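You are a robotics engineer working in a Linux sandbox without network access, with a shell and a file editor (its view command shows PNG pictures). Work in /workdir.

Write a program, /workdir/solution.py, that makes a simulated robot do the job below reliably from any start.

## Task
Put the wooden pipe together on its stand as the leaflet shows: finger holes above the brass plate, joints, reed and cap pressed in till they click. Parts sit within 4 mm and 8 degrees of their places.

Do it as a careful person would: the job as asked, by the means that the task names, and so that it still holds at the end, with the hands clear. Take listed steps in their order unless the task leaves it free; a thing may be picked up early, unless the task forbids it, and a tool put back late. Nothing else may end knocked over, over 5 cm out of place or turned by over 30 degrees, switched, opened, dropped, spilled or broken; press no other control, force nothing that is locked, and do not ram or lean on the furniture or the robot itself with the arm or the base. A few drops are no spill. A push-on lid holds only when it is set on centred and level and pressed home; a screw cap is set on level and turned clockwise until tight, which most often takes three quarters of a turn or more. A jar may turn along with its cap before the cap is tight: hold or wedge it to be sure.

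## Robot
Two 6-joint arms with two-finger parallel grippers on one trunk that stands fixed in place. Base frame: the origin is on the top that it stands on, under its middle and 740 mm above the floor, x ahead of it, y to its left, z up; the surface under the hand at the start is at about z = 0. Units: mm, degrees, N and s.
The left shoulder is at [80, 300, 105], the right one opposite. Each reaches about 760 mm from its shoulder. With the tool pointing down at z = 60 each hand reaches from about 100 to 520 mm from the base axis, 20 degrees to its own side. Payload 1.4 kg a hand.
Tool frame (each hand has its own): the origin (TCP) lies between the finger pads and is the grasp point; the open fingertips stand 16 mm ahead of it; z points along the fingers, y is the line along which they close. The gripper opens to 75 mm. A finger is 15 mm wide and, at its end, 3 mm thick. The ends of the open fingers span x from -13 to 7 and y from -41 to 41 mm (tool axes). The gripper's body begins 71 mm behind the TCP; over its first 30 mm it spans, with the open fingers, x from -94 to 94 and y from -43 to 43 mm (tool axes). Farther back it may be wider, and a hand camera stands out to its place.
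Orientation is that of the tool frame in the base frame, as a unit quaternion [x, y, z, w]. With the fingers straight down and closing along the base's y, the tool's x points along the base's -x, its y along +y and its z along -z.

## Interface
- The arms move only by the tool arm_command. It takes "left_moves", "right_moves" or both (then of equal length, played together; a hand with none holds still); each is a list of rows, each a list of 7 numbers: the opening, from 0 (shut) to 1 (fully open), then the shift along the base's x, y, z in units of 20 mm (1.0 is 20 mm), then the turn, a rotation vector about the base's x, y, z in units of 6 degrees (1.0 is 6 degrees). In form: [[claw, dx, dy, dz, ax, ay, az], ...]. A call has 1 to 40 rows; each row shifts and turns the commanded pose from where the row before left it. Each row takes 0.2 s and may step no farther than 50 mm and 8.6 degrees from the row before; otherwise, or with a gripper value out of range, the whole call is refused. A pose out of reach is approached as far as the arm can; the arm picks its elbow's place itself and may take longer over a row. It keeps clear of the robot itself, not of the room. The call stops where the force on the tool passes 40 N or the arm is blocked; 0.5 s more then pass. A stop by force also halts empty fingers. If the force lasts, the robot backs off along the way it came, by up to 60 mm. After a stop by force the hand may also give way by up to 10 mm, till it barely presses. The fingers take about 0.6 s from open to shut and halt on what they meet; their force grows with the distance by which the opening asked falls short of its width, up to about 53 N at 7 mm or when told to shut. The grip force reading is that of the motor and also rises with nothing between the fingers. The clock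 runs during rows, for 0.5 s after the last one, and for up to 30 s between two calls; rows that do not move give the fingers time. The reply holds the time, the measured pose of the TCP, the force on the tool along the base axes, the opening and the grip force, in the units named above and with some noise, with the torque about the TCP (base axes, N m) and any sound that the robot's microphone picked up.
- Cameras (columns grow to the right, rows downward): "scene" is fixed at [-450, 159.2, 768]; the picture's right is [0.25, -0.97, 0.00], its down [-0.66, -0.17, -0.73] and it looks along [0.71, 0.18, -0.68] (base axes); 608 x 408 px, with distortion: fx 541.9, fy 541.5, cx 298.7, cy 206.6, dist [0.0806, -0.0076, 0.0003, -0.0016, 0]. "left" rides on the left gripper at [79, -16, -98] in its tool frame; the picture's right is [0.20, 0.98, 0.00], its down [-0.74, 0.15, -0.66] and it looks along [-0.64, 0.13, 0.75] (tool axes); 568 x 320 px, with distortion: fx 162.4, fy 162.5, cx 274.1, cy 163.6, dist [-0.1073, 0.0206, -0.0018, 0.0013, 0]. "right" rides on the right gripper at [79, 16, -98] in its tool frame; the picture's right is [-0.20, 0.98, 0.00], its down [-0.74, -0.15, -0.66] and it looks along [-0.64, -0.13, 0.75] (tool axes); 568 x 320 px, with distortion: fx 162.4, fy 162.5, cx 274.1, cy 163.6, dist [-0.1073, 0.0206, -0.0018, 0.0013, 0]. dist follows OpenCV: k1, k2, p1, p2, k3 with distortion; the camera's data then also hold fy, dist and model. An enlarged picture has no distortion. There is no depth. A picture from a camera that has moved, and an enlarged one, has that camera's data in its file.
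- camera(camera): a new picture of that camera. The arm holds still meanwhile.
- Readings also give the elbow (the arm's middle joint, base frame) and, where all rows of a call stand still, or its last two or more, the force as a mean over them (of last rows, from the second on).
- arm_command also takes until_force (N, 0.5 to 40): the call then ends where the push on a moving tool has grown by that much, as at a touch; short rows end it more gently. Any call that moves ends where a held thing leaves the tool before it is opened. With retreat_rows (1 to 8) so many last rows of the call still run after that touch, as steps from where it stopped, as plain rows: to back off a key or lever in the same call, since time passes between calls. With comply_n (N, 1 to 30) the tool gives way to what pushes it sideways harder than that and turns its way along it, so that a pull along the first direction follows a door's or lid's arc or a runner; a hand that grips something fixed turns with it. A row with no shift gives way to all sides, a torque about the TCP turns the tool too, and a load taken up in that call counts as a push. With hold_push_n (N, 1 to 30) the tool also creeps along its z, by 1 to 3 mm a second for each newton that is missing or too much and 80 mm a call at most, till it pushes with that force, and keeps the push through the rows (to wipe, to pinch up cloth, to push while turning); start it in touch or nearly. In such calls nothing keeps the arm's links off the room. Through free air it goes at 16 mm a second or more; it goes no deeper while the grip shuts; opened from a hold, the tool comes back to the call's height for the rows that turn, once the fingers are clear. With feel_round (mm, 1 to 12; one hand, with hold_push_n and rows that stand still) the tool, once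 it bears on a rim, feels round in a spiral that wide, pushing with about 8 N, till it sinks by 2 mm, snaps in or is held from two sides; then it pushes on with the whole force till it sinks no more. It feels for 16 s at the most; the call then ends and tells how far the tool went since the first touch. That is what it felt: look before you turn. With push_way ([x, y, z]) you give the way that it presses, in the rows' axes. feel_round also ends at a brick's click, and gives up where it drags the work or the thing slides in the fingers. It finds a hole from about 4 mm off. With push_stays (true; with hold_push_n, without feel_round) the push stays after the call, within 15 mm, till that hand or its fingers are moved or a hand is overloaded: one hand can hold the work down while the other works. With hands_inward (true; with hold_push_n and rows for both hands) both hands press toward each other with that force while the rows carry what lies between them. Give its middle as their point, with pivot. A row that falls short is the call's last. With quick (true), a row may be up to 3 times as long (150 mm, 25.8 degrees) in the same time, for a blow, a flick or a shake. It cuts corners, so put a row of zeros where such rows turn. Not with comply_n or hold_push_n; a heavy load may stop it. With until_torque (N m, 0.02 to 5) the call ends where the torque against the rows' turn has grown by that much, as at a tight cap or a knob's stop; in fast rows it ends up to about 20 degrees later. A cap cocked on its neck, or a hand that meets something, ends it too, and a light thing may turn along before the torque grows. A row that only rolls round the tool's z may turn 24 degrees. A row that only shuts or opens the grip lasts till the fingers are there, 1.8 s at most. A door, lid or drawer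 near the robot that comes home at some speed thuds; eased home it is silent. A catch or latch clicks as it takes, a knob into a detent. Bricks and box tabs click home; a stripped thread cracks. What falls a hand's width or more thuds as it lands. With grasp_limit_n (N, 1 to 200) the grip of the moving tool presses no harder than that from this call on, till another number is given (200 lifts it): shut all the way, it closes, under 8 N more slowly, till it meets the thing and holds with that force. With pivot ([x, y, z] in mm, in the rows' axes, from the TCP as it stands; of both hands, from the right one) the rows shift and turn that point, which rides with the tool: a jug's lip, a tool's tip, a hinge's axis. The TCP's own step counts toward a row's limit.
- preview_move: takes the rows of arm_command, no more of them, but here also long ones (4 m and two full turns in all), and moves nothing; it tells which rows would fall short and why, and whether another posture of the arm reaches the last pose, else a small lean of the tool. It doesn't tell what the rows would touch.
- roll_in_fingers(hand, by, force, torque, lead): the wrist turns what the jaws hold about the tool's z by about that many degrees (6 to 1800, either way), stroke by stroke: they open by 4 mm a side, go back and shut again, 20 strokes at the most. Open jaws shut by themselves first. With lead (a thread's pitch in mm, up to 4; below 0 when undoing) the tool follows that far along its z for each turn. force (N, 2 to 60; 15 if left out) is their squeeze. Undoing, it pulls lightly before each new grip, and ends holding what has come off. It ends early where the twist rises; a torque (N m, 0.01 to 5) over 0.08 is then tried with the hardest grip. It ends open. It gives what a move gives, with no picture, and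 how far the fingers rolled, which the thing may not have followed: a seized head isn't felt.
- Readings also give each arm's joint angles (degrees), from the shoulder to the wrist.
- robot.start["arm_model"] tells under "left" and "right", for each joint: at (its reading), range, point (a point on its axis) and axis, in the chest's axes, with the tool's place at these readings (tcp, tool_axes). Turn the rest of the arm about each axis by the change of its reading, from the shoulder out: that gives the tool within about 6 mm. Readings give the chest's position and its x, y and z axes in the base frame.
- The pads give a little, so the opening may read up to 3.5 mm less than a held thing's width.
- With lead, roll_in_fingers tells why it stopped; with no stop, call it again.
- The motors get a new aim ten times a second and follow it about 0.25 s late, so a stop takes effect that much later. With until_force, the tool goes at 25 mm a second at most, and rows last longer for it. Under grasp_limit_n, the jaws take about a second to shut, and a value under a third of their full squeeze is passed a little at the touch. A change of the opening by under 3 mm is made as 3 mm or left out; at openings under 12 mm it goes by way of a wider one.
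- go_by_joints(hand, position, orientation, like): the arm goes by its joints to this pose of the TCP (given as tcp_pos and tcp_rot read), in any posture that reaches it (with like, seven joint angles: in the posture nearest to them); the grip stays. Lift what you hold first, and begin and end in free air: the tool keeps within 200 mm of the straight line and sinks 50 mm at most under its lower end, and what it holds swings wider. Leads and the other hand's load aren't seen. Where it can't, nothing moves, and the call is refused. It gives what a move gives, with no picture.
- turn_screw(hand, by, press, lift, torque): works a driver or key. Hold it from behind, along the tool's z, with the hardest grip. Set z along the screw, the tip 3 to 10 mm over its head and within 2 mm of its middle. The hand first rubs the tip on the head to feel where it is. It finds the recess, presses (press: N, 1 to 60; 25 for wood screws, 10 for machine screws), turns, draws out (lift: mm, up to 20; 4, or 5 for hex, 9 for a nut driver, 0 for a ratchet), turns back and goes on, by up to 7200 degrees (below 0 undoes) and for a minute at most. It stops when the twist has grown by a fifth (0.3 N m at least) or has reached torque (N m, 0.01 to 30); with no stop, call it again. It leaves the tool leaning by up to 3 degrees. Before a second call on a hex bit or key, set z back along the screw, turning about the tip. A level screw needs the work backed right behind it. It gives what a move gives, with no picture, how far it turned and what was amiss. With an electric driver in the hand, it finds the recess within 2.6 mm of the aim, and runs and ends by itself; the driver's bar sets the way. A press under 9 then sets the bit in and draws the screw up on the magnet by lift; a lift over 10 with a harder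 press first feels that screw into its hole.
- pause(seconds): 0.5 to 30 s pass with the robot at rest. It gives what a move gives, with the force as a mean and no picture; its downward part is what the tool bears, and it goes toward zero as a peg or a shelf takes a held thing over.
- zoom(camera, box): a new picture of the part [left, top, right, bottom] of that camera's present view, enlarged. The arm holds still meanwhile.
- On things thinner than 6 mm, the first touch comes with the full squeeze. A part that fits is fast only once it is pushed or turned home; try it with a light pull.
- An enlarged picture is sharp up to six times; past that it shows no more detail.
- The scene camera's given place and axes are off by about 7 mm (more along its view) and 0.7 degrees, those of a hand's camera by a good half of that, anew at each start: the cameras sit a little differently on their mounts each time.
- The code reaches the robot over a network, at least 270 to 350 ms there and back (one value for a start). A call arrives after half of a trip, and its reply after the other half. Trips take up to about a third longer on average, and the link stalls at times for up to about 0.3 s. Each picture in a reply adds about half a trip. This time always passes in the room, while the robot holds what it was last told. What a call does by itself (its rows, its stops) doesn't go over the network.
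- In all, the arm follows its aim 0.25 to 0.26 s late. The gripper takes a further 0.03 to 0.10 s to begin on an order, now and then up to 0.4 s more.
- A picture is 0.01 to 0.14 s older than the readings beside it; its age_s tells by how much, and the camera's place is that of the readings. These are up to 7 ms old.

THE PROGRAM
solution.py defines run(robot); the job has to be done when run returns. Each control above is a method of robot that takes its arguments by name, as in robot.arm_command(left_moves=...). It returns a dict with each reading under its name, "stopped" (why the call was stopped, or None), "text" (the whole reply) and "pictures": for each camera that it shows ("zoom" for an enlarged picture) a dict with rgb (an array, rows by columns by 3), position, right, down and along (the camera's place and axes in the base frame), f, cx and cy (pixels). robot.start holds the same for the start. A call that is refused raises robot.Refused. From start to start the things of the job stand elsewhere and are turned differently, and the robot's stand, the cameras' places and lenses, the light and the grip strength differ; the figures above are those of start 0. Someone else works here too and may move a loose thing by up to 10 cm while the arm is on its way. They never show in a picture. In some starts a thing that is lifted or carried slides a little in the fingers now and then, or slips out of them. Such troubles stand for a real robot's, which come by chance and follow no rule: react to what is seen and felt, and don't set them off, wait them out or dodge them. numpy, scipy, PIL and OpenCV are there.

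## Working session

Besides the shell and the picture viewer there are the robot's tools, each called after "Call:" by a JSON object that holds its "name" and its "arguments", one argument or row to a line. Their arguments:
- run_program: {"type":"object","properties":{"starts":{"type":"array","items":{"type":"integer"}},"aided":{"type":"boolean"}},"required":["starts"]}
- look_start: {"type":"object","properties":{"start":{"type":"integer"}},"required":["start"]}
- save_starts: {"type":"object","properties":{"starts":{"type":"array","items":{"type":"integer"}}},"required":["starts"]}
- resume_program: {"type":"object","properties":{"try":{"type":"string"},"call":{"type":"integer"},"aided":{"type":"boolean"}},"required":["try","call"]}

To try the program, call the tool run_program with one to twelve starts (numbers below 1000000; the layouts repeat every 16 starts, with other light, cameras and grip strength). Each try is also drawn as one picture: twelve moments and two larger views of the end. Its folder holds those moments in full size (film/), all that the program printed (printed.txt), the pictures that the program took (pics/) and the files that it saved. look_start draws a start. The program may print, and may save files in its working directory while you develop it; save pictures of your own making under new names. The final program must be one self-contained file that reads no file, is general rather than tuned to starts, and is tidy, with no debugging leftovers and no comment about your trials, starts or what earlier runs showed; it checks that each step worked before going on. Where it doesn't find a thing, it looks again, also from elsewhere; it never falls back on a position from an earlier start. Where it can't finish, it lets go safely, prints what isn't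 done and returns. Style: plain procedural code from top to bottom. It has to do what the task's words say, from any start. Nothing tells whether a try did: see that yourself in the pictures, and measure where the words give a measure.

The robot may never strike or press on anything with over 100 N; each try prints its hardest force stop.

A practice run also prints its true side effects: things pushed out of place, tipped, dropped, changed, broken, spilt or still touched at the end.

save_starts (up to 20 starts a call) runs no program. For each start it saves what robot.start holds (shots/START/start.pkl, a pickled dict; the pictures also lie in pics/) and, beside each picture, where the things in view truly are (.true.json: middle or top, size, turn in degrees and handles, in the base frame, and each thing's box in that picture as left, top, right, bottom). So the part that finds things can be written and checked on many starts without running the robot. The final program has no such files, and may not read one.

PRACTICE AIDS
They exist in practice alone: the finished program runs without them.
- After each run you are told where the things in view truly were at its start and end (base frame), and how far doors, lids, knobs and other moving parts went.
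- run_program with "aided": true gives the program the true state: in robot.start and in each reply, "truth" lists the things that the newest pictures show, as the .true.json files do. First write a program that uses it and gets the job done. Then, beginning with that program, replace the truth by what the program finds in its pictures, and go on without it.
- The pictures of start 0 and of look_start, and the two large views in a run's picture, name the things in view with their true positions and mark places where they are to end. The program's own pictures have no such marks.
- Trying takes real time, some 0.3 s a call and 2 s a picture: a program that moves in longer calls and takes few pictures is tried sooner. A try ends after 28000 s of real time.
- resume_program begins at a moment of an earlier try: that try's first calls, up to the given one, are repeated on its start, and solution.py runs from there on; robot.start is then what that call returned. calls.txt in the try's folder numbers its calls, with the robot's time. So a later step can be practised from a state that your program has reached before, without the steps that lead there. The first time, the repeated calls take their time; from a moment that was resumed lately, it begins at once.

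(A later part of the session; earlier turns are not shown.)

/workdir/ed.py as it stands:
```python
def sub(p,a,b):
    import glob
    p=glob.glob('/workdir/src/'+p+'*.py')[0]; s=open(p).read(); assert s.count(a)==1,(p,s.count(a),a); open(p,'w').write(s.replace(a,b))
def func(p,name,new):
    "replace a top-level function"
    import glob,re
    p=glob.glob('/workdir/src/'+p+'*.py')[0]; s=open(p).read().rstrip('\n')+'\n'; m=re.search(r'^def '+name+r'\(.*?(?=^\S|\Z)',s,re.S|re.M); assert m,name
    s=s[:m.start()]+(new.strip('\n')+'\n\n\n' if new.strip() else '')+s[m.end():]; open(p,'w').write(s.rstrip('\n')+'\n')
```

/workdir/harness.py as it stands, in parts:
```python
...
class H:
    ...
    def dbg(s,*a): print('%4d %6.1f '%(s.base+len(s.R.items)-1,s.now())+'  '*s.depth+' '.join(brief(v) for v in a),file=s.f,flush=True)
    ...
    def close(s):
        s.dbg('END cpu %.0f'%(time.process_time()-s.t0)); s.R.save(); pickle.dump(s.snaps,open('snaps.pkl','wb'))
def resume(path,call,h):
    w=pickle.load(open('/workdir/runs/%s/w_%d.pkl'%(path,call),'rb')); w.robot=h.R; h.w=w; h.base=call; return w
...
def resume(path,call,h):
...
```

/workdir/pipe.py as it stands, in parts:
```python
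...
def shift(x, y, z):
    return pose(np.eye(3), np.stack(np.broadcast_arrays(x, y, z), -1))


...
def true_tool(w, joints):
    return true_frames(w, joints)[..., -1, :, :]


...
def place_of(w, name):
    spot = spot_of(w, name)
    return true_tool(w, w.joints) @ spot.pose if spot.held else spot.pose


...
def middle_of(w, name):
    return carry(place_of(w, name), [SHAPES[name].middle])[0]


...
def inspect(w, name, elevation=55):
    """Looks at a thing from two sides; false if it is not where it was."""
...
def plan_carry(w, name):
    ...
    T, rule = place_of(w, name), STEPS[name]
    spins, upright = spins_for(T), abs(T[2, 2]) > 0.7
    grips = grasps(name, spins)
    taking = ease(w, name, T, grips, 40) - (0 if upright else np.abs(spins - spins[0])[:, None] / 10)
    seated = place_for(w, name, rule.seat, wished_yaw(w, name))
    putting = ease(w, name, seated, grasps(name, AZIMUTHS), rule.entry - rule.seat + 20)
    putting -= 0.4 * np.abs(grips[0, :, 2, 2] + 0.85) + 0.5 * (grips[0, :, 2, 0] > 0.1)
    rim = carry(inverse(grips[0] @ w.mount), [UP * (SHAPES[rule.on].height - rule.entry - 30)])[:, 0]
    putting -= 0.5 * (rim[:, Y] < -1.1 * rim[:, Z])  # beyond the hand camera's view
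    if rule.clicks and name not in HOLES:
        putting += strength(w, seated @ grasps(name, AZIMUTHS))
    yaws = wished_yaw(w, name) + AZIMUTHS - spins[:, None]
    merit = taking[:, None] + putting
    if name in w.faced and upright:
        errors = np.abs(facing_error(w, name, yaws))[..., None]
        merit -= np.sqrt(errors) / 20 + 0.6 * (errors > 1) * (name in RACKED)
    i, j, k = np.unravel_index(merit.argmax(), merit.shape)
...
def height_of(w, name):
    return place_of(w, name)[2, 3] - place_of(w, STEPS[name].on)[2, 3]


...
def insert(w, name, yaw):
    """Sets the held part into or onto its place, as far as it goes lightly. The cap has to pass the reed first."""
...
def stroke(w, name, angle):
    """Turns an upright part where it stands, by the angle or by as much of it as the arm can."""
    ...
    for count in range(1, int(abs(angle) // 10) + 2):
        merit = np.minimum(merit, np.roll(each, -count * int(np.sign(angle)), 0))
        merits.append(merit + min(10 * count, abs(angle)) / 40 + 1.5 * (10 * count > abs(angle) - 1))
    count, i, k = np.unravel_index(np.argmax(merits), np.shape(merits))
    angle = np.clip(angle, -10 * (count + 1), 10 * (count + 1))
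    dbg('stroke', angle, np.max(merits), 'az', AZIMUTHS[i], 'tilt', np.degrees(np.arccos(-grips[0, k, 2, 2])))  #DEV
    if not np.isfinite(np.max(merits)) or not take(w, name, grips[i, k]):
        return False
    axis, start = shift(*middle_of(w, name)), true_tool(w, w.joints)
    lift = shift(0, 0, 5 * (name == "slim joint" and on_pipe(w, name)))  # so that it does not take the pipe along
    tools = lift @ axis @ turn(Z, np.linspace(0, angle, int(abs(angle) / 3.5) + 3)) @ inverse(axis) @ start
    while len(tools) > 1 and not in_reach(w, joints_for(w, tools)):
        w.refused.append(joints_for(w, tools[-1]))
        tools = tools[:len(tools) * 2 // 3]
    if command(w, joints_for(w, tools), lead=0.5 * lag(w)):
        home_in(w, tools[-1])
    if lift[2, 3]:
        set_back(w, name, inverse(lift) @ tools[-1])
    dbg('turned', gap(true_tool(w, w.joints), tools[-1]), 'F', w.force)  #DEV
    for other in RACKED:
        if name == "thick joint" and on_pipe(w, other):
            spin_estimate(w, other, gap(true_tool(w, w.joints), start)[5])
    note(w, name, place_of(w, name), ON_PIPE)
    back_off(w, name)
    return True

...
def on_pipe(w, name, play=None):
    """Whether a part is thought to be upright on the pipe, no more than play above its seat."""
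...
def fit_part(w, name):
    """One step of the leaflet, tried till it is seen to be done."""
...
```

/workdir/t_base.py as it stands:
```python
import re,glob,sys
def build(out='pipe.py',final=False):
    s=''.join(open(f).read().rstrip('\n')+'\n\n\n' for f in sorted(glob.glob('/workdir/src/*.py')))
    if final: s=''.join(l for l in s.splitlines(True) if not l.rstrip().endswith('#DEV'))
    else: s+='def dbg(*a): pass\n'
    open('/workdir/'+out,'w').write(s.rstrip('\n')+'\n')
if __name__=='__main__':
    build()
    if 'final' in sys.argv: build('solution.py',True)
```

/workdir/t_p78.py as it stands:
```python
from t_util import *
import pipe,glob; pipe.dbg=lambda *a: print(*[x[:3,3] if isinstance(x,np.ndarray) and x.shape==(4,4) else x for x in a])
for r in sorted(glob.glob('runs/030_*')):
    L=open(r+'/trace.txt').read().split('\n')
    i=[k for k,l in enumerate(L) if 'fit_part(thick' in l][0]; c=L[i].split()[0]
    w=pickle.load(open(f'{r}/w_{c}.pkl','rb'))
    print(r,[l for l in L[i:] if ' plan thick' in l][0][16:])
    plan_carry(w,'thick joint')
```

```bash
cd /workdir && python3 - <<'E'
from ed import *
sub('l_','putting -= 0.5 * (rim[:, Y]','putting -= 1.2 * (rim[:, Y]')
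E
python3 t_base.py && OMP_NUM_THREADS=1 python3 t_p78.py 2>&1 | grep -A1 -E "start78|start87" | cut -c1-190; cat harness.py | head -80; cat tmp/sol_slim.py; cat dev.py | head -60; ls runs/030_start75/w_*.pkl | tr '\n' ' '
```

```text
runs/030_start78 plan thick joint -2.58 pick -1.04 put -1.54 spin -0.00 az 315 tilt 82.50 roll 0 h [82 -2  5  0] feasible 33 779
plan thick joint -3.2891879379377995 pick -1.2190150383109737 put -2.070172899626826 spin -0.005465972628587893 az 325 tilt 82.50000000000001 roll 0 h [56 -2  5  0] feasible 33 780
--
runs/030_start87 plan thick joint -1.91 pick -1.01 put -0.90 spin 0.00 az 255 tilt 75.00 roll 0 h [82 -2  5  0] feasible 89 720
plan thick joint -2.1268840796804724 pick -1.02807319982033 put -1.0988108798601424 spin 0.001212136358251389 az 255 tilt 74.99999999999999 roll 0 h [70 -2  5  0] feasible 90 719
"development harness: traces pipe.py, logs replies, keeps snapshots and checkpoints"
import sys,pickle,time,copy,traceback,os
import numpy as np, cv2
import pipe as P
from dev import Log
from types import SimpleNamespace
np.set_printoptions(suppress=True,linewidth=250,precision=1,floatmode='fixed')
cv2.setNumThreads(1)
NAMES={'pipe stand':'stand','joint rack':'rack','pipe bell':'bell','wide ferrule':'wide ferrule','narrow ferrule':'narrow ferrule','thick pipe joint':'thick joint','slim pipe joint':'slim joint','cane reed':'reed','reed cap':'cap','leaflet':'leaflet'}
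def tpose(t): return P.shift(*t['centre'])@P.turn(2,t['yaw'])@P.turn(1,t['tilt'])@P.shift(0,0,-t['size'][2]/2)
def brief(v):
    if isinstance(v,SimpleNamespace): return '' if hasattr(v,'robot') else '<pic>' if hasattr(v,'rgb') else '<ns>'
    if isinstance(v,np.ndarray): return 'T'+str(v[:3,3]) if v.shape==(4,4) else str(v) if v.size<9 else 'arr%s'%(v.shape,)
    if isinstance(v,(float,np.floating)): return '%.2f'%v
    if isinstance(v,dict): return '{..}'
    if isinstance(v,(list,tuple)): return '['+','.join(brief(a) for a in v[:10])+']'
    if callable(v): return 'fn'
    return str(v)
class H:
    def __init__(s,robot,traced,quiet=(),checkpoints=(),base=0):
        s.R=Log(robot); s.f=open('trace.txt','w'); s.depth=0; s.snaps={}; s.w=None; s.base=base; s.t0=time.process_time(); P.dbg=s.dbg; s.known={}
        for n in traced: s.trace(n,n in quiet,n in checkpoints)
        for n in('observe','discover'): s.snap(n)
        pic=P.picture
        def picture(w,*a,**k):
            p=pic(w,*a,**k); p.index=len(s.R.items)-1; s.shot(w,p); return p
        P.picture=picture
    def now(s): return next((r['t'] for n,k,r,t in s.R.items[::-1] if 't' in r),0)
    def dbg(s,*a): print('%4d %6.1f '%(s.base+len(s.R.items)-1,s.now())+'  '*s.depth+' '.join(brief(v) for v in a),file=s.f,flush=True)
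    def trace(s,name,quiet,check):
        f=getattr(P,name)
        def g(*a,**k):
            if a and isinstance(a[0],SimpleNamespace) and hasattr(a[0],'robot'): s.w=a[0]
            if check: s.check(s.w,name)
            args=','.join(x for x in [brief(v) for v in a]+['%s=%s'%(n,brief(v)) for n,v in k.items()] if x)
            if not quiet: s.dbg(name+'('+args+')')
            s.depth+=1
            try: r=f(*a,**k)
            finally: s.depth-=1
            if quiet: s.dbg(name+'('+args+')','->',r)
            elif r is not None: s.dbg(' ->',r)
            return r
        setattr(P,name,g)
    def shot(s,w,p):
        s.snaps[p.index]=SimpleNamespace(**{k:v for k,v in vars(w).items() if k not in('robot','sightings','spots','things','random','lenses')},things={n:i for i,n in enumerate(w.things)},spots=[copy.copy(P.spot_of(w,n)) for n in w.things],sightings=[])
    def snap(s,name):
        f=getattr(P,name)
        def g(w,pic,*a,**k):
            r=f(w,pic,*a,**k); s.shot(w,pic); return r
        setattr(P,name,g)
    def check(s,w,tag=''):
        n=s.base+len(s.R.items)-1; r=w.robot; w.robot=None; pickle.dump(w,open('w_%d.pkl'%n,'wb')); w.robot=r; s.dbg('CHECKPOINT',n,tag)
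    def truth(s):
        for n,k,r,t in s.R.items:
            for x in r.get('truth') or []: s.known[NAMES[x['name']]]=tpose(x)
        return s.known
    def compare(s,w):
        tr=s.truth(); names=[n for n in w.things if n in tr and n not in('leaflet',)]
        if len(names)<2: return
        a=np.array([P.carry(P.place_of(w,n),[P.SHAPES[n].middle])[0] for n in names]); b=np.array([P.carry(tr[n],[P.SHAPES[n].middle])[0] for n in names])
        ok=np.linalg.norm(a-b,axis=1)<50
        if ok.sum()<2: ok[:]=True
        u,v=a[ok]-a[ok].mean(0),b[ok]-b[ok].mean(0); ang=np.degrees(np.arctan2((u[:,0]*v[:,1]-u[:,1]*v[:,0]).sum(),(u[:,:2]*v[:,:2]).sum()))
        A=P.shift(*b[ok].mean(0)[:2],0)@P.turn(2,ang)@P.shift(*-a[ok].mean(0)[:2],0); out=[]
        for n in P.SHAPES:
            if n not in w.things: out.append(n[:5]+' MISSING'); continue
            if n not in tr: continue
            T=A@P.place_of(w,n); m=[P.SHAPES[n].middle]; d=P.carry(T,m)[0]-P.carry(tr[n],m)[0]
            out.append('%s %.1f/%.1f t%.0f'%(n[:5],np.linalg.norm(d[:2]),d[2],np.degrees(np.arccos(np.clip(T[:3,2]@tr[n][:3,2],-1,1))))+(' y%.0f'%P.gap(T,tr[n])[5] if n in('stand','rack','leaflet','reed') else ''))
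        s.dbg('VS TRUTH','|'.join(out)); return '|'.join(out)
    def close(s):
        s.dbg('END cpu %.0f'%(time.process_time()-s.t0)); s.R.save(); pickle.dump(s.snaps,open('snaps.pkl','wb'))
def resume(path,call,h):
    w=pickle.load(open('/workdir/runs/%s/w_%d.pkl'%(path,call),'rb')); w.robot=h.R; h.w=w; h.base=call; return w
_resume=resume
def resume(path,call,h):
    w=_resume(path,call,h)
    for k,v in dict(tints=np.zeros((2,len(P.TINTS),len(P.TINTS))),width=0,slipped=False).items():
        if not hasattr(w,k): setattr(w,k,v)
    if not w.tints.any():
import sys; sys.path.insert(0,'/workdir')
from harness import *
TR='survey find_leaflet search calibrate make_room fit_part fetch locate inspect bring shove take line_up insert set_down leave_on_pipe measure_facing stroke face take_in_place press_home straighten turn_aside step_back let_go forget'.split(); Q='go_look travel observe'.split()
def run(robot):
    h=H(robot,TR+Q,quiet=Q,checkpoints=['fit_part','face','take_in_place','make_room','straighten','shove'])
    seed=int(abs(robot.start['pictures']['scene']['position'][0])*10)
    names=[['slim joint'],['slim joint'],['slim joint'],['cap'],[],['thick joint']][seed%6]; sabotage(h,names,seed); h.dbg('DROPS',names)
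    try: h.check(P.run(h.R))
    except Exception: h.dbg(traceback.format_exc()); print(traceback.format_exc()[-400:])
    h.close()
"development helpers: logging wrapper round the robot and simple moves"
import numpy as np, pickle, time, cv2
from kin import *
class Log:
    def __init__(s,robot):
        s.r=robot; s.start=robot.start; s.Refused=robot.Refused; s.items=[('start',{},s.strip(robot.start),'')]; s.tag=''; s.n=0
    def strip(s,r):
        o={k:v for k,v in r.items() if k not in('pictures','text')}
        o['pictures']={k:{**{a:b for a,b in p.items() if a!='rgb'},'jpg':cv2.imencode('.jpg',p['rgb'][...,::-1],[1,93,cv2.IMWRITE_JPEG_SAMPLING_FACTOR,cv2.IMWRITE_JPEG_SAMPLING_FACTOR_444])[1]} for k,p in r.get('pictures',{}).items()}
        o['text']=r.get('text')
        return o
    def __getattr__(s,name):
        def f(**k):
            if len(s.items)>1400: raise RuntimeError('too many calls')
            r=getattr(s.r,name)(**k); s.items.append((name,k,s.strip(r),s.tag)); return r
        return f
    def save(s): pickle.dump(s.items,open('log.pkl','wb'))
def load(path):
    it=pickle.load(open(path+'/log.pkl','rb'))
    for n,k,r,t in it:
        for p in r['pictures'].values(): p['rgb']=cv2.imdecode(p['jpg'],1)[...,::-1].copy()
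    return it
def rd(r,h): return pose(Rot.from_quat(r[h+'_tcp_rot']).as_matrix(),r[h+'_tcp_pos'])
def project(p,X):
    d=np.atleast_2d(X)-p['position']; z=d@p['along']; x=d@p['right']/z; y=d@p['down']/z
    if 'dist' in p:
        k1,k2,p1,p2,k3=p['dist']; r2=x*x+y*y; g=1+r2*(k1+r2*(k2+r2*k3))
        x,y=x*g+2*p1*x*y+p2*(r2+2*x*x),y*g+p1*(r2+2*y*y)+2*p2*x*y
    return np.c_[p['f']*x+p['cx'],p.get('fy',p['f'])*y+p['cy']]
class Arm:
    def __init__(s,robot,h):
        s.R=robot; s.h=h; s.side=1 if h=='left' else -1; s.last=robot.start; s.cmd=rd(s.last,h); s.claw=1
    def rows(s,Ts,**k):
        rows=[]
        for T in Ts:
            dp=T[:3,3]-s.cmd[:3,3]; dr=Rot.from_matrix(T[:3,:3]@s.cmd[:3,:3].T).as_rotvec(degrees=True)
            n=int(max(1,np.ceil(max(np.linalg.norm(dp)/k.get('step',45),np.linalg.norm(dr)/8))))
            rows+=[[s.claw,*map(float,dp/n/20),*map(float,dr/n/6)]]*n; s.cmd=T.copy()
        k.pop('step',0)
        for i in range(0,len(rows),40):
            s.last=s.R.arm_command(**{s.h+'_moves':rows[i:i+40]},**k)
            if s.last['stopped']: print('STOP',s.last['stopped']); break
        return s.last
    def joints(s,T):
        a=ik(s.cmd,s.side); b=ik(T,s.side); n=int(np.abs(b-a).max()/6)+1
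        return s.rows([fk(a+(b-a)*(i+1)/n,s.side) for i in range(n)])
    def err(s):
        T=rd(s.last,s.h); return (T[:3,3]-s.cmd[:3,3]).round(1), Rot.from_matrix(T[:3,:3]@s.cmd[:3,:3].T).as_rotvec(degrees=True).round(1)
runs/030_start75/w_100.pkl runs/030_start75/w_1044.pkl runs/030_start75/w_1054.pkl runs/030_start75/w_1081.pkl runs/030_start75/w_1136.pkl runs/030_start75/w_1160.pkl runs/030_start75/w_1190.pkl runs/030_start75/w_1266.pkl runs/030_start75/w_1297.pkl runs/030_start75/w_147.pkl runs/030_start75/w_231.pkl runs/030_start75/w_262.pkl runs/030_start75/w_291.pkl runs/030_start75/w_299.pkl runs/030_start75/w_356.pkl runs/030_start75/w_414.pkl runs/030_start75/w_42.pkl runs/030_start75/w_48.pkl runs/030_start75/w_861.pkl runs/030_start75/w_999.pkl 
```

```bash
cd /workdir && cat > solution.py <<'E'
import sys; sys.path.insert(0,'/workdir')
from harness import *
TR='survey find_leaflet search calibrate make_room fit_part fetch locate inspect bring shove take line_up insert set_back set_down leave_on_pipe measure_facing stroke face take_in_place press_home straighten turn_aside step_back let_go forget'.split(); Q='go_look travel observe'.split()
def run(robot):
    h=H(robot,TR+Q,quiet=Q,checkpoints=['fit_part','face','take_in_place'])
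    try:
        w=resume('030_start75',414,h)
        for a in (40,-40,40,-40): P.stroke(w,'slim joint',a); P.inspect(w,'slim joint',20); h.dbg('HEIGHT',P.height_of(w,'slim joint'))
        print(P.fit_part(w,'slim joint'))
    except Exception: h.dbg(traceback.format_exc()); print(traceback.format_exc()[-400:])
    h.close()
E
```

```text
(no output)
```

Call:
{"name": "resume_program", "arguments": {
  "try": "030_start75",
  "call": 414,
  "aided": true
}}

```text
start 75: the program ran to its end; ended at 869 s after 195 calls; force stops 0; side effects: none; picture: runs/031_start75/film.png
truly, at the start (base frame, mm): pipe stand middle [312.0, -284.0, 34.0], turned -49.0 degrees; pipe bell middle [260.0, -458.0, 32.0], turned -112.0 degrees; wide ferrule middle [155.0, -102.0, 6.0], turned -134.0 degrees; narrow ferrule middle [188.0, -312.0, 6.0], turned 113.0 degrees; thick pipe joint middle [606.0, -427.0, 15.0], turned 114.0 degrees; slim pipe joint middle [448.0, -529.0, 61.0], turned -87.0 degrees; cane reed middle [484.0, -574.0, 33.0], turned -52.0 degrees; reed cap middle [349.0, -546.0, 12.0], turned 132.0 degrees; joint rack middle [448.0, -529.0, 12.0], turned -52.0 degrees; leaflet middle [449.0, -70.0, 133.0], turned -60.0 degrees
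truly, at the end (base frame, mm): pipe stand middle [312.0, -284.0, 34.0], turned -49.0 degrees; pipe bell middle [312.0, -283.0, 56.0], turned 8.0 degrees; wide ferrule middle [312.0, -282.0, 82.0], turned -114.0 degrees; narrow ferrule middle [312.0, -283.0, 172.0], turned 42.0 degrees; thick pipe joint middle [312.0, -283.0, 125.0], turned -48.0 degrees; slim pipe joint middle [314.0, -284.0, 215.0], turned -48.0 degrees; cane reed middle [484.0, -574.0, 33.0], turned -52.0 degrees; reed cap middle [349.0, -546.0, 12.0], turned 132.0 degrees; joint rack middle [448.0, -528.0, 12.0], turned -52.0 degrees; leaflet middle [449.0, -70.0, 133.0], turned -60.0 degrees
True
```

```bash
cd /workdir && grep -E "set_back|insert\(|inserted|turned|HEIGHT|heard|yaws|on pipe|lower" runs/031_start75/trace.txt | cut -c1-130; python3 t_base.py final; python3 t_lint.py; wc solution.py; grep -c DEV solution.py; cp -r src tmp/src_032
```

```text
 424  627.0   set_back(slim joint,T[ 305.1 -286.0  244.5])
 425  628.5     lower [ 0.2 -0.9  2.7 -0.2 -0.7 -0.1] F [-0.2  2.0 -0.9]
 426  629.5     lower [ 0.5 -1.1  2.0 -0.2 -0.6 -0.1] F [0.5 0.1 1.4]
 426  629.5     insert(slim joint,-8.01)
 444  648.0       lower [-1.0 -0.7 16.2  0.1 -0.0  0.2] F [0.8 0.0 0.8]
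 445  649.3       lower [ 0.8  0.0 15.4 -0.0 -0.5  0.2] F [-0.5 -1.6  2.5]
 447  652.4       inserted slim joint 106.16 [0.0 0.0]
 461  667.0       lower [ 0.6 -0.5 15.4  0.2  0.2 -0.1] F [0.7 0.8 0.5]
 462  668.3       lower [ 0.4  1.1 15.3 -0.0 -0.5  0.1] F [-0.9 -1.6  3.1]
 464  671.4       inserted slim joint 105.51 [0.0 0.0]
 472  679.7       lower [-0.3  0.1 16.6 -0.0  0.2 -0.2] F [ 0.3 -1.5  1.7]
 473  681.0       lower [ 0.0 -0.0 14.6 -0.1  0.0 -0.3] F [ 0.5 -0.8  1.3]
 474  682.2       lower [ 1.0  0.6 12.4 -0.1 -0.2 -0.2] F [-0.3  0.3  1.9]
 475  683.5       lower [ 1.3  0.3 10.8 -0.1 -0.6 -0.2] F [ 0.6 -0.4  2.6]
 476  684.7       lower [ 1.8 -0.1 10.5 -0.1 -0.9 -0.1] F [0.1 0.2 2.6]
 478  687.8       inserted slim joint 99.77 [1.2 0.0]
 478  687.8   turned [ 9.0  4.2 -3.7 -5.7  7.5 -0.2] F [-0.9  0.5 -3.7]
 486  701.1 HEIGHT 100.40
 497  718.0   set_back(slim joint,T[ 312.2 -278.2  244.6])
 498  719.3     lower [ 0.2 -1.2  3.1 -0.1 -0.3 -0.3] F [-1.1  0.0  1.9]
 499  720.5     lower [-0.4 -2.1  1.4 -0.0 -0.5 -0.5] F [ 0.6  1.0 -1.8]
 500  721.5     lower [-0.2 -2.3  1.3 -0.0 -0.5 -0.5] F [0.7 0.1 0.8]
 500  721.5   turned [-0.2 -2.3 -3.7 -0.0 -0.5 -0.5] F [0.7 0.1 0.8]
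 508  731.5 HEIGHT 102.01
 527  758.6   set_back(slim joint,T[ 313.3 -283.8  247.9])
 528  759.8     lower [ 1.4 -0.1  2.7  0.2 -0.3  0.4] F [-1.0  0.6  0.1]
 529  761.0     lower [ 0.5  0.2  1.2  0.2 -0.2  0.3] F [0.0 0.7 1.6]
 530  762.1     lower [ 0.5  0.2  1.2  0.2 -0.2  0.4] F [-0.5  0.2  1.5]
 530  762.1   turned [ 0.5  0.2 -3.8  0.2 -0.2  0.4] F [-0.5  0.2  1.5]
 538  774.9 HEIGHT 102.70
 549  790.5   set_back(slim joint,T[ 313.4 -279.4  247.8])
 550  791.7     lower [-0.3 -0.2  2.5 -0.1  0.5  0.1] F [ 0.5 -1.2  0.3]
 551  793.0     lower [ 0.5 -1.3  0.5 -0.0  0.1 -0.1] F [0.6 0.7 2.6]
 551  793.0   turned [ 0.5 -1.3 -4.5 -0.0  0.1 -0.1] F [0.6 0.7 2.6]
 559  804.7 HEIGHT 102.21
 565  813.6   on pipe slim joint [ 1.5  1.7 12.9] tilt 4.49
 577  821.3       yaws [-47.4 -47.2] [-44.1 -46.6] stand -48.38
 592  845.6     TEXT heard: snap
 601  861.1   on pipe slim joint [ 1.6  0.9 -0.4] tilt 3.14
 609  867.6       yaws [-47.8 -47.9] stand -48.38
unused globals {'run'}
unused attr prior
[] 2144 lines False False
  2143  13232 100742 solution.py
0
```

```bash
cd /workdir && python3 - <<'E'
from ed import *
sub('m_','''    axis, start = shift(*middle_of(w, name)), true_tool(w, w.joints)
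    lift = shift(0, 0, 5 * (name == "slim joint" and on_pipe(w, name)))  # so that it does not take the pipe along
    tools = lift @''','''    lifted = name == "slim joint" and on_pipe(w, name)  # so that it does not take the pipe along
    axis = shift(*(place_of(w, name)[:3, 3] if lifted else middle_of(w, name)))
    start, lift = true_tool(w, w.joints), shift(0, 0, 5 * lifted)
    tools = lift @''')
sub('m_','''    if lift[2, 3]:
        set_back''','''    if lifted:
        set_back''')
E
python3 t_base.py final; python3 t_lint.py; rm -rf tmp/src_032; cp -r src tmp/src_032; cp solution.py tmp/final_032.py; grep -n -E "open\(|pickle|dbg|truth|import " solution.py; sed -n 1,30p solution.py; python3 -c "
import importlib.util as u; s=u.spec_from_file_location('s','solution.py'); m=u.module_from_spec(s); s.loader.exec_module(m); print(m.run)"; df -h /workdir | tail -1
```

```text
unused globals {'run'}
unused attr prior
[] 2145 lines False False
8:from types import SimpleNamespace
10:import cv2
11:import numpy as np
12:from scipy.sparse.csgraph import dijkstra
13:from scipy.spatial import ConvexHull
14:from scipy.spatial.transform import Rotation
"""Put the wooden pipe together on its stand.

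The things are found by their colours and outlines. Every outline that is seen
also refines a model of how the arm and the cameras differ from their readings,
and all moves are planned in that corrected frame (z = 0 is the table).
Units: mm, degrees, N. Poses are 4 x 4 matrices; most helpers take stacks of them.
"""
from types import SimpleNamespace

import cv2
import numpy as np
from scipy.sparse.csgraph import dijkstra
from scipy.spatial import ConvexHull
from scipy.spatial.transform import Rotation

X, Y, Z = 0, 1, 2
UP = np.array([0.0, 0.0, 1.0])


# ---------------------------------------------------------------- geometry

def unit(v):
    return v / np.maximum(np.linalg.norm(v, axis=-1, keepdims=True), 1e-9)


def flip(matrix):
    return np.swapaxes(matrix, -1, -2)


def wrap(angle, period=360):
<function run at 0x7f3665f41d00>
/dev/vda        252G  8.0G   74G  10% /
```

Call:
{"name": "run_program", "arguments": {
  "starts": [300,301,302,303,304,305,306,307,308,309,310,311],
  "aided": false
}}

```text
start 300: the program ran to its end; ended at 1138 s after 755 calls; force stops 0; side effects: none; picture: runs/032_start300/film.png
truly, at the start (base frame, mm): pipe stand middle [302.0, 512.0, 34.0], turned 35.0 degrees; pipe bell middle [543.0, 454.0, 32.0], turned -10.0 degrees; wide ferrule middle [211.0, 362.0, 6.0], turned -91.0 degrees; narrow ferrule middle [218.0, 439.0, 6.0], turned -131.0 degrees; thick pipe joint middle [331.0, 294.0, 15.0], turned 117.0 degrees; slim pipe joint middle [202.0, 89.0, 61.0], turned -140.0 degrees; cane reed middle [186.0, 33.0, 33.0], turned -105.0 degrees; reed cap middle [64.0, 138.0, 12.0], turned -115.0 degrees; joint rack middle [202.0, 89.0, 12.0], turned -105.0 degrees
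truly, at the end (base frame, mm): pipe stand middle [302.0, 512.0, 34.0], turned 35.0 degrees; pipe bell middle [302.0, 511.0, 56.0], turned 157.0 degrees; wide ferrule middle [302.0, 512.0, 82.0], turned 39.0 degrees; narrow ferrule middle [302.0, 511.0, 172.0], turned 175.0 degrees; thick pipe joint middle [302.0, 511.0, 125.0], turned 36.0 degrees; slim pipe joint middle [302.0, 511.0, 215.0], turned 36.0 degrees; reed cap middle [302.0, 511.0, 283.0], turned -108.0 degrees; leaflet middle [592.0, 162.0, 133.0], turned -149.0 degrees; joint rack middle [201.0, 89.0, 12.0], turned -105.0 degrees
The pipe is together.

start 301: the program ran to its end; ended at 1653 s after 1092 calls; force stops 0; side effects: none; picture: runs/032_start301/film.png
truly, at the start (base frame, mm): pipe stand middle [239.0, -344.0, 34.0], turned -33.0 degrees; pipe bell middle [148.0, -59.0, 32.0], turned 134.0 degrees; wide ferrule middle [172.0, -143.0, 6.0], turned 162.0 degrees; narrow ferrule middle [132.0, -419.0, 6.0], turned 96.0 degrees; thick pipe joint middle [395.0, -313.0, 15.0], turned -12.0 degrees; slim pipe joint middle [531.0, -512.0, 61.0], turned -90.0 degrees; cane reed middle [564.0, -560.0, 33.0], turned -55.0 degrees; reed cap middle [386.0, -612.0, 12.0], turned 38.0 degrees; leaflet middle [470.0, -91.0, 133.0], turned -54.0 degrees; joint rack middle [531.0, -512.0, 12.0], turned -55.0 degrees
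truly, at the end (base frame, mm): pipe stand middle [281.0, -352.0, 34.0], turned -34.0 degrees; pipe bell middle [280.0, -353.0, 56.0], turned -158.0 degrees; wide ferrule middle [280.0, -353.0, 82.0], turned -81.0 degrees; narrow ferrule middle [280.0, -353.0, 172.0], turned 83.0 degrees; thick pipe joint middle [280.0, -353.0, 125.0], turned -33.0 degrees; slim pipe joint middle [281.0, -353.0, 215.0], turned -32.0 degrees; reed cap middle [282.0, -354.0, 283.0], turned -123.0 degrees; joint rack middle [532.0, -511.0, 12.0], turned -54.0 degrees; leaflet middle [470.0, -91.0, 133.0], turned -54.0 degrees
The bell slipped out of the fingers.
The slim joint slipped out of the fingers.
The pipe is together.

start 302: the program ran to its end; ended at 1309 s after 851 calls; force stops 0; side effects: none; picture: runs/032_start302/film.png
truly, at the start (base frame, mm): pipe stand middle [277.0, -123.0, 34.0], turned 94.0 degrees; pipe bell middle [94.0, -68.0, 32.0], turned -125.0 degrees; wide ferrule middle [251.0, -316.0, 6.0], turned -153.0 degrees; narrow ferrule middle [141.0, -241.0, 6.0], turned 40.0 degrees; thick pipe joint middle [371.0, -267.0, 15.0], turned 102.0 degrees; slim pipe joint middle [266.0, -487.0, 61.0], turned -96.0 degrees; cane reed middle [295.0, -537.0, 33.0], turned -61.0 degrees; reed cap middle [194.0, -222.0, 12.0], turned 139.0 degrees; joint rack middle [266.0, -487.0, 12.0], turned -61.0 degrees; leaflet middle [476.0, -16.0, 133.0], turned -46.0 degrees
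truly, at the end (base frame, mm): pipe stand middle [277.0, -123.0, 34.0], turned 94.0 degrees; pipe bell middle [277.0, -123.0, 56.0], turned -66.0 degrees; wide ferrule middle [277.0, -123.0, 82.0], turned 14.0 degrees; narrow ferrule middle [277.0, -123.0, 172.0], turned 151.0 degrees; thick pipe joint middle [277.0, -123.0, 125.0], turned 93.0 degrees; slim pipe joint middle [277.0, -123.0, 215.0], turned 94.0 degrees; reed cap middle [276.0, -123.0, 283.0], turned -151.0 degrees; leaflet middle [476.0, -16.0, 133.0], turned -46.0 degrees; joint rack middle [266.0, -487.0, 12.0], turned -61.0 degrees
The thick joint slipped out of the fingers.
The pipe is together.

start 303: the program ran to its end; ended at 996 s after 663 calls; force stops 0; side effects: none; picture: runs/032_start303/film.png
truly, at the start (base frame, mm): pipe stand middle [380.0, -294.0, 34.0], turned 4.0 degrees; pipe bell middle [273.0, -69.0, 32.0], turned -86.0 degrees; wide ferrule middle [191.0, -181.0, 6.0], turned -36.0 degrees; narrow ferrule middle [163.0, -245.0, 6.0], turned -36.0 degrees; thick pipe joint middle [402.0, -611.0, 15.0], turned 13.0 degrees; slim pipe joint middle [497.0, -447.0, 61.0], turned -99.0 degrees; cane reed middle [522.0, -500.0, 33.0], turned -64.0 degrees; reed cap middle [289.0, -491.0, 12.0], turned 64.0 degrees; joint rack middle [497.0, -447.0, 12.0], turned -64.0 degrees
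truly, at the end (base frame, mm): pipe stand middle [380.0, -294.0, 34.0], turned 4.0 degrees; pipe bell middle [379.0, -293.0, 56.0], turned -55.0 degrees; wide ferrule middle [379.0, -294.0, 82.0], turned 5.0 degrees; narrow ferrule middle [379.0, -295.0, 172.0], turned -105.0 degrees; thick pipe joint middle [379.0, -294.0, 125.0], turned 4.0 degrees; slim pipe joint middle [379.0, -295.0, 215.0], turned 5.0 degrees; reed cap middle [380.0, -296.0, 283.0], turned 180.0 degrees; joint rack middle [497.0, -447.0, 12.0], turned -64.0 degrees
The pipe is together.

start 304: the program ran to its end; ended at 1221 s after 829 calls; force stops 0; side effects: none; picture: runs/032_start304/film.png
truly, at the start (base frame, mm): pipe stand middle [430.0, 289.0, 34.0], turned 40.0 degrees; pipe bell middle [302.0, 468.0, 32.0], turned -152.0 degrees; wide ferrule middle [255.0, 394.0, 6.0], turned -4.0 degrees; narrow ferrule middle [210.0, 272.0, 6.0], turned 60.0 degrees; thick pipe joint middle [327.0, 345.0, 15.0], turned -47.0 degrees; slim pipe joint middle [88.0, 158.0, 61.0], turned 173.0 degrees; cane reed middle [37.0, 131.0, 33.0], turned -152.0 degrees; reed cap middle [310.0, 110.0, 12.0], turned -37.0 degrees; leaflet middle [549.0, 69.0, 133.0], turned -137.0 degrees; joint rack middle [88.0, 158.0, 12.0], turned -152.0 degrees
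truly, at the end (base frame, mm): pipe stand middle [430.0, 289.0, 34.0], turned 40.0 degrees; pipe bell middle [430.0, 289.0, 56.0], turned 70.0 degrees; wide ferrule middle [430.0, 289.0, 82.0], turned -132.0 degrees; thick pipe joint middle [430.0, 289.0, 125.0], turned 40.0 degrees; slim pipe joint middle [430.0, 289.0, 215.0], turned 40.0 degrees; reed cap middle [429.0, 289.0, 283.0], turned -155.0 degrees; leaflet middle [549.0, 69.0, 133.0], turned -137.0 degrees
The pipe is together.

start 305: the program ran to its end; ended at 1906 s after 1260 calls; force stops 0; side effects: none; picture: runs/032_start305/film.png
truly, at the start (base frame, mm): pipe stand middle [402.0, 575.0, 34.0], turned 90.0 degrees; pipe bell middle [368.0, 230.0, 32.0], turned -168.0 degrees; wide ferrule middle [572.0, 417.0, 6.0], turned 179.0 degrees; narrow ferrule middle [145.0, 347.0, 6.0], turned -37.0 degrees; thick pipe joint middle [236.0, 436.0, 15.0], turned 35.0 degrees; slim pipe joint middle [138.0, 113.0, 61.0], turned -147.0 degrees; reed cap middle [237.0, 293.0, 12.0], turned -134.0 degrees; leaflet middle [524.0, 63.0, 133.0], turned -138.0 degrees; joint rack middle [138.0, 113.0, 12.0], turned -112.0 degrees
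truly, at the end (base frame, mm): pipe stand middle [402.0, 575.0, 34.0], turned 90.0 degrees; pipe bell middle [402.0, 574.0, 56.0], turned -150.0 degrees; narrow ferrule middle [402.0, 574.0, 172.0], turned 58.0 degrees; thick pipe joint middle [402.0, 574.0, 125.0], turned 89.0 degrees; slim pipe joint middle [402.0, 575.0, 215.0], turned 87.0 degrees; reed cap middle [402.0, 576.0, 283.0], turned -60.0 degrees; leaflet middle [524.0, 63.0, 133.0], turned -138.0 degrees; joint rack middle [141.0, 113.0, 12.0], turned -112.0 degrees
The cap slipped out of the fingers.
The pipe is together.

start 306: the program ran to its end; ended at 1426 s after 932 calls; force stops 0; side effects: none; picture: runs/032_start306/film.png
truly, at the start (base frame, mm): pipe stand middle [388.0, 554.0, 34.0], turned 116.0 degrees; pipe bell middle [550.0, 459.0, 32.0], turned -20.0 degrees; wide ferrule middle [571.0, 596.0, 6.0], turned -138.0 degrees; narrow ferrule middle [312.0, 202.0, 6.0], turned -99.0 degrees; thick pipe joint middle [290.0, 420.0, 15.0], turned -110.0 degrees; slim pipe joint middle [135.0, 110.0, 61.0], turned -179.0 degrees; cane reed middle [88.0, 76.0, 33.0], turned -144.0 degrees; reed cap middle [223.0, 392.0, 12.0], turned -126.0 degrees; leaflet middle [453.0, 61.0, 133.0], turned -124.0 degrees; joint rack middle [135.0, 110.0, 12.0], turned -144.0 degrees
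truly, at the end (base frame, mm): pipe stand middle [388.0, 554.0, 34.0], turned 116.0 degrees; pipe bell middle [387.0, 553.0, 56.0], turned -138.0 degrees; wide ferrule middle [387.0, 554.0, 82.0], turned 71.0 degrees; narrow ferrule middle [387.0, 554.0, 172.0], turned -45.0 degrees; thick pipe joint middle [387.0, 553.0, 125.0], turned 115.0 degrees; slim pipe joint middle [387.0, 553.0, 215.0], turned 116.0 degrees; reed cap middle [387.0, 553.0, 283.0], turned -30.0 degrees; leaflet middle [453.0, 61.0, 133.0], turned -124.0 degrees; joint rack middle [135.0, 109.0, 12.0], turned -144.0 degrees
The reed slipped out of the fingers.
The cap slipped out of the fingers.
The pipe is together.

start 307: the program ran to its end; ended at 1495 s after 950 calls; force stops 0; side effects: none; picture: runs/032_start307/film.png
truly, at the start (base frame, mm): pipe stand middle [228.0, -342.0, 34.0], turned 116.0 degrees; pipe bell middle [317.0, -223.0, 32.0], turned 18.0 degrees; wide ferrule middle [65.0, -137.0, 6.0], turned -154.0 degrees; narrow ferrule middle [71.0, 48.0, 6.0], turned -19.0 degrees; thick pipe joint middle [372.0, -577.0, 15.0], turned -137.0 degrees; slim pipe joint middle [448.0, -406.0, 61.0], turned -43.0 degrees; cane reed middle [506.0, -414.0, 33.0], turned -8.0 degrees; reed cap middle [204.0, -181.0, 12.0], turned 30.0 degrees; leaflet middle [415.0, -14.0, 133.0], turned -34.0 degrees; joint rack middle [448.0, -406.0, 12.0], turned -8.0 degrees
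truly, at the end (base frame, mm): pipe stand middle [265.0, -366.0, 34.0], turned 116.0 degrees; pipe bell middle [264.0, -366.0, 56.0], turned -50.0 degrees; wide ferrule middle [264.0, -366.0, 82.0], turned 111.0 degrees; narrow ferrule middle [264.0, -365.0, 172.0], turned 41.0 degrees; thick pipe joint middle [264.0, -366.0, 125.0], turned 116.0 degrees; slim pipe joint middle [264.0, -365.0, 215.0], turned 114.0 degrees; reed cap middle [265.0, -364.0, 283.0], turned 171.0 degrees; leaflet middle [415.0, -14.0, 133.0], turned -34.0 degrees; joint rack middle [449.0, -406.0, 12.0], turned -8.0 degrees
The pipe is together.

start 308: the program ran to its end; ended at 1226 s after 892 calls; force stops 0; side effects: none; picture: runs/032_start308/film.png
truly, at the start (base frame, mm): pipe stand middle [260.0, 452.0, 34.0], turned -48.0 degrees; pipe bell middle [394.0, 618.0, 32.0], turned -116.0 degrees; wide ferrule middle [495.0, 403.0, 6.0], turned 13.0 degrees; narrow ferrule middle [391.0, 466.0, 6.0], turned 112.0 degrees; thick pipe joint middle [302.0, 248.0, 15.0], turned 131.0 degrees; slim pipe joint middle [156.0, 201.0, 61.0], turned -134.0 degrees; cane reed middle [147.0, 144.0, 33.0], turned -99.0 degrees; reed cap middle [423.0, 351.0, 12.0], turned 85.0 degrees; joint rack middle [156.0, 201.0, 12.0], turned -99.0 degrees; leaflet middle [540.0, 73.0, 133.0], turned -125.0 degrees
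truly, at the end (base frame, mm): pipe stand middle [298.0, 514.0, 34.0], turned -46.0 degrees; pipe bell middle [297.0, 513.0, 56.0], turned -56.0 degrees; wide ferrule middle [297.0, 513.0, 82.0], turned 105.0 degrees; narrow ferrule middle [298.0, 513.0, 172.0], turned 82.0 degrees; thick pipe joint middle [297.0, 513.0, 125.0], turned -47.0 degrees; slim pipe joint middle [298.0, 513.0, 215.0], turned -46.0 degrees; cane reed middle [299.0, 513.0, 277.0], turned -45.0 degrees; reed cap middle [299.0, 513.0, 283.0], turned -122.0 degrees; leaflet middle [540.0, 73.0, 133.0], turned -125.0 degrees
The pipe is together.

start 309: the program ran to its end; ended at 1318 s after 839 calls; force stops 0; side effects: none; picture: runs/032_start309/film.png
truly, at the start (base frame, mm): pipe stand middle [222.0, -395.0, 34.0], turned 1.0 degrees; pipe bell middle [367.0, -245.0, 32.0], turned -37.0 degrees; wide ferrule middle [16.0, -134.0, 6.0], turned 84.0 degrees; narrow ferrule middle [260.0, -251.0, 6.0], turned 77.0 degrees; thick pipe joint middle [463.0, -549.0, 15.0], turned 77.0 degrees; slim pipe joint middle [526.0, -494.0, 61.0], turned -77.0 degrees; cane reed middle [569.0, -533.0, 33.0], turned -42.0 degrees; reed cap middle [415.0, -319.0, 12.0], turned 160.0 degrees; joint rack middle [526.0, -494.0, 12.0], turned -42.0 degrees; leaflet middle [499.0, -82.0, 133.0], turned -61.0 degrees
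truly, at the end (base frame, mm): pipe stand middle [255.0, -419.0, 34.0], turned 1.0 degrees; pipe bell middle [254.0, -419.0, 56.0], turned 55.0 degrees; wide ferrule middle [253.0, -419.0, 82.0], turned 113.0 degrees; narrow ferrule middle [254.0, -419.0, 172.0], turned -27.0 degrees; thick pipe joint middle [254.0, -419.0, 125.0], turned 1.0 degrees; slim pipe joint middle [254.0, -419.0, 215.0], turned 2.0 degrees; cane reed middle [255.0, -419.0, 277.0], turned -1.0 degrees; reed cap middle [255.0, -419.0, 283.0], turned 149.0 degrees; leaflet middle [499.0, -82.0, 133.0], turned -61.0 degrees
The cap slipped out of the fingers.
The pipe is together.

start 310: the program ran to its end; ended at 1296 s after 916 calls; force stops 0; side effects: none; picture: runs/032_start310/film.png
truly, at the start (base frame, mm): pipe stand middle [494.0, -307.0, 34.0], turned 127.0 degrees; pipe bell middle [354.0, -213.0, 32.0], turned 79.0 degrees; wide ferrule middle [138.0, -196.0, 6.0], turned -155.0 degrees; narrow ferrule middle [140.0, -397.0, 6.0], turned -71.0 degrees; thick pipe joint middle [290.0, -64.0, 15.0], turned 61.0 degrees; slim pipe joint middle [375.0, -498.0, 61.0], turned -73.0 degrees; cane reed middle [420.0, -534.0, 33.0], turned -38.0 degrees; reed cap middle [254.0, -294.0, 12.0], turned 126.0 degrees; joint rack middle [375.0, -498.0, 12.0], turned -38.0 degrees; leaflet middle [542.0, -70.0, 133.0], turned -47.0 degrees
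truly, at the end (base frame, mm): pipe stand middle [494.0, -307.0, 34.0], turned 127.0 degrees; pipe bell middle [494.0, -307.0, 56.0], turned 63.0 degrees; wide ferrule middle [494.0, -307.0, 82.0], turned -165.0 degrees; narrow ferrule middle [494.0, -308.0, 172.0], turned -169.0 degrees; thick pipe joint middle [494.0, -307.0, 125.0], turned 127.0 degrees; slim pipe joint middle [493.0, -308.0, 215.0], turned 126.0 degrees; reed cap middle [492.0, -308.0, 283.0], turned 153.0 degrees; leaflet middle [544.0, -69.0, 133.0], turned -47.0 degrees; joint rack middle [375.0, -499.0, 12.0], turned -38.0 degrees
The wide ferrule slipped out of the fingers.
The wide ferrule slipped out of the fingers.
The narrow ferrule slipped out of the fingers.
The pipe is together.

start 311: the program ran to its end; ended at 1270 s after 842 calls; force stops 0; side effects: none; picture: runs/032_start311/film.png
truly, at the start (base frame, mm): pipe stand middle [344.0, -194.0, 34.0], turned 119.0 degrees; pipe bell middle [287.0, -377.0, 32.0], turned -31.0 degrees; wide ferrule middle [134.0, -80.0, 6.0], turned -75.0 degrees; narrow ferrule middle [341.0, -525.0, 6.0], turned -126.0 degrees; thick pipe joint middle [189.0, -473.0, 15.0], turned 93.0 degrees; slim pipe joint middle [490.0, -494.0, 61.0], turned -93.0 degrees; cane reed middle [521.0, -543.0, 33.0], turned -58.0 degrees; reed cap middle [218.0, -261.0, 12.0], turned -92.0 degrees; joint rack middle [490.0, -494.0, 12.0], turned -58.0 degrees; leaflet middle [515.0, -68.0, 133.0], turned -46.0 degrees
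truly, at the end (base frame, mm): pipe stand middle [344.0, -195.0, 34.0], turned 119.0 degrees; pipe bell middle [343.0, -194.0, 56.0], turned 28.0 degrees; wide ferrule middle [343.0, -194.0, 82.0], turned -89.0 degrees; narrow ferrule middle [344.0, -194.0, 172.0], turned -67.0 degrees; thick pipe joint middle [343.0, -194.0, 125.0], turned 119.0 degrees; slim pipe joint middle [343.0, -195.0, 215.0], turned 118.0 degrees; reed cap middle [343.0, -195.0, 283.0], turned -81.0 degrees; joint rack middle [494.0, -496.0, 12.0], turned -59.0 degrees; leaflet middle [515.0, -68.0, 133.0], turned -46.0 degrees
The pipe is together.
```

```bash
cd /workdir && cmp solution.py tmp/final_032.py && echo same; ls runs/032_start304 runs/032_start304/film | head -40; ls runs/032_start304/pics | tail -3; head -5 runs/032_start304/calls.txt | cut -c1-250; for r in runs/032_*; do echo $r $(grep -c -i snap $r/calls.txt); done
```

```text
same
runs/032_start304:
calls.txt
film
film.png
pics
printed.txt
solution.py

runs/032_start304/film:
00_0s.png
01_49s.png
02_96s.png
03_142s.png
04_197s.png
05_275s.png
06_424s.png
07_588s.png
08_764s.png
09_896s.png
10_1055s.png
11_1221s.png
881_zoom.png
884_zoom.json
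884_zoom.png
1 0.2 s zoom
2 4.9 s arm_command
3 5.3 s preview_move
4 7.3 s arm_command
5 7.6 s zoom
runs/032_start300 0
runs/032_start301 0
runs/032_start302 0
runs/032_start303 0
runs/032_start304 0
runs/032_start305 0
runs/032_start306 0
runs/032_start307 0
runs/032_start308 0
runs/032_start309 0
runs/032_start310 0
runs/032_start311 0
```

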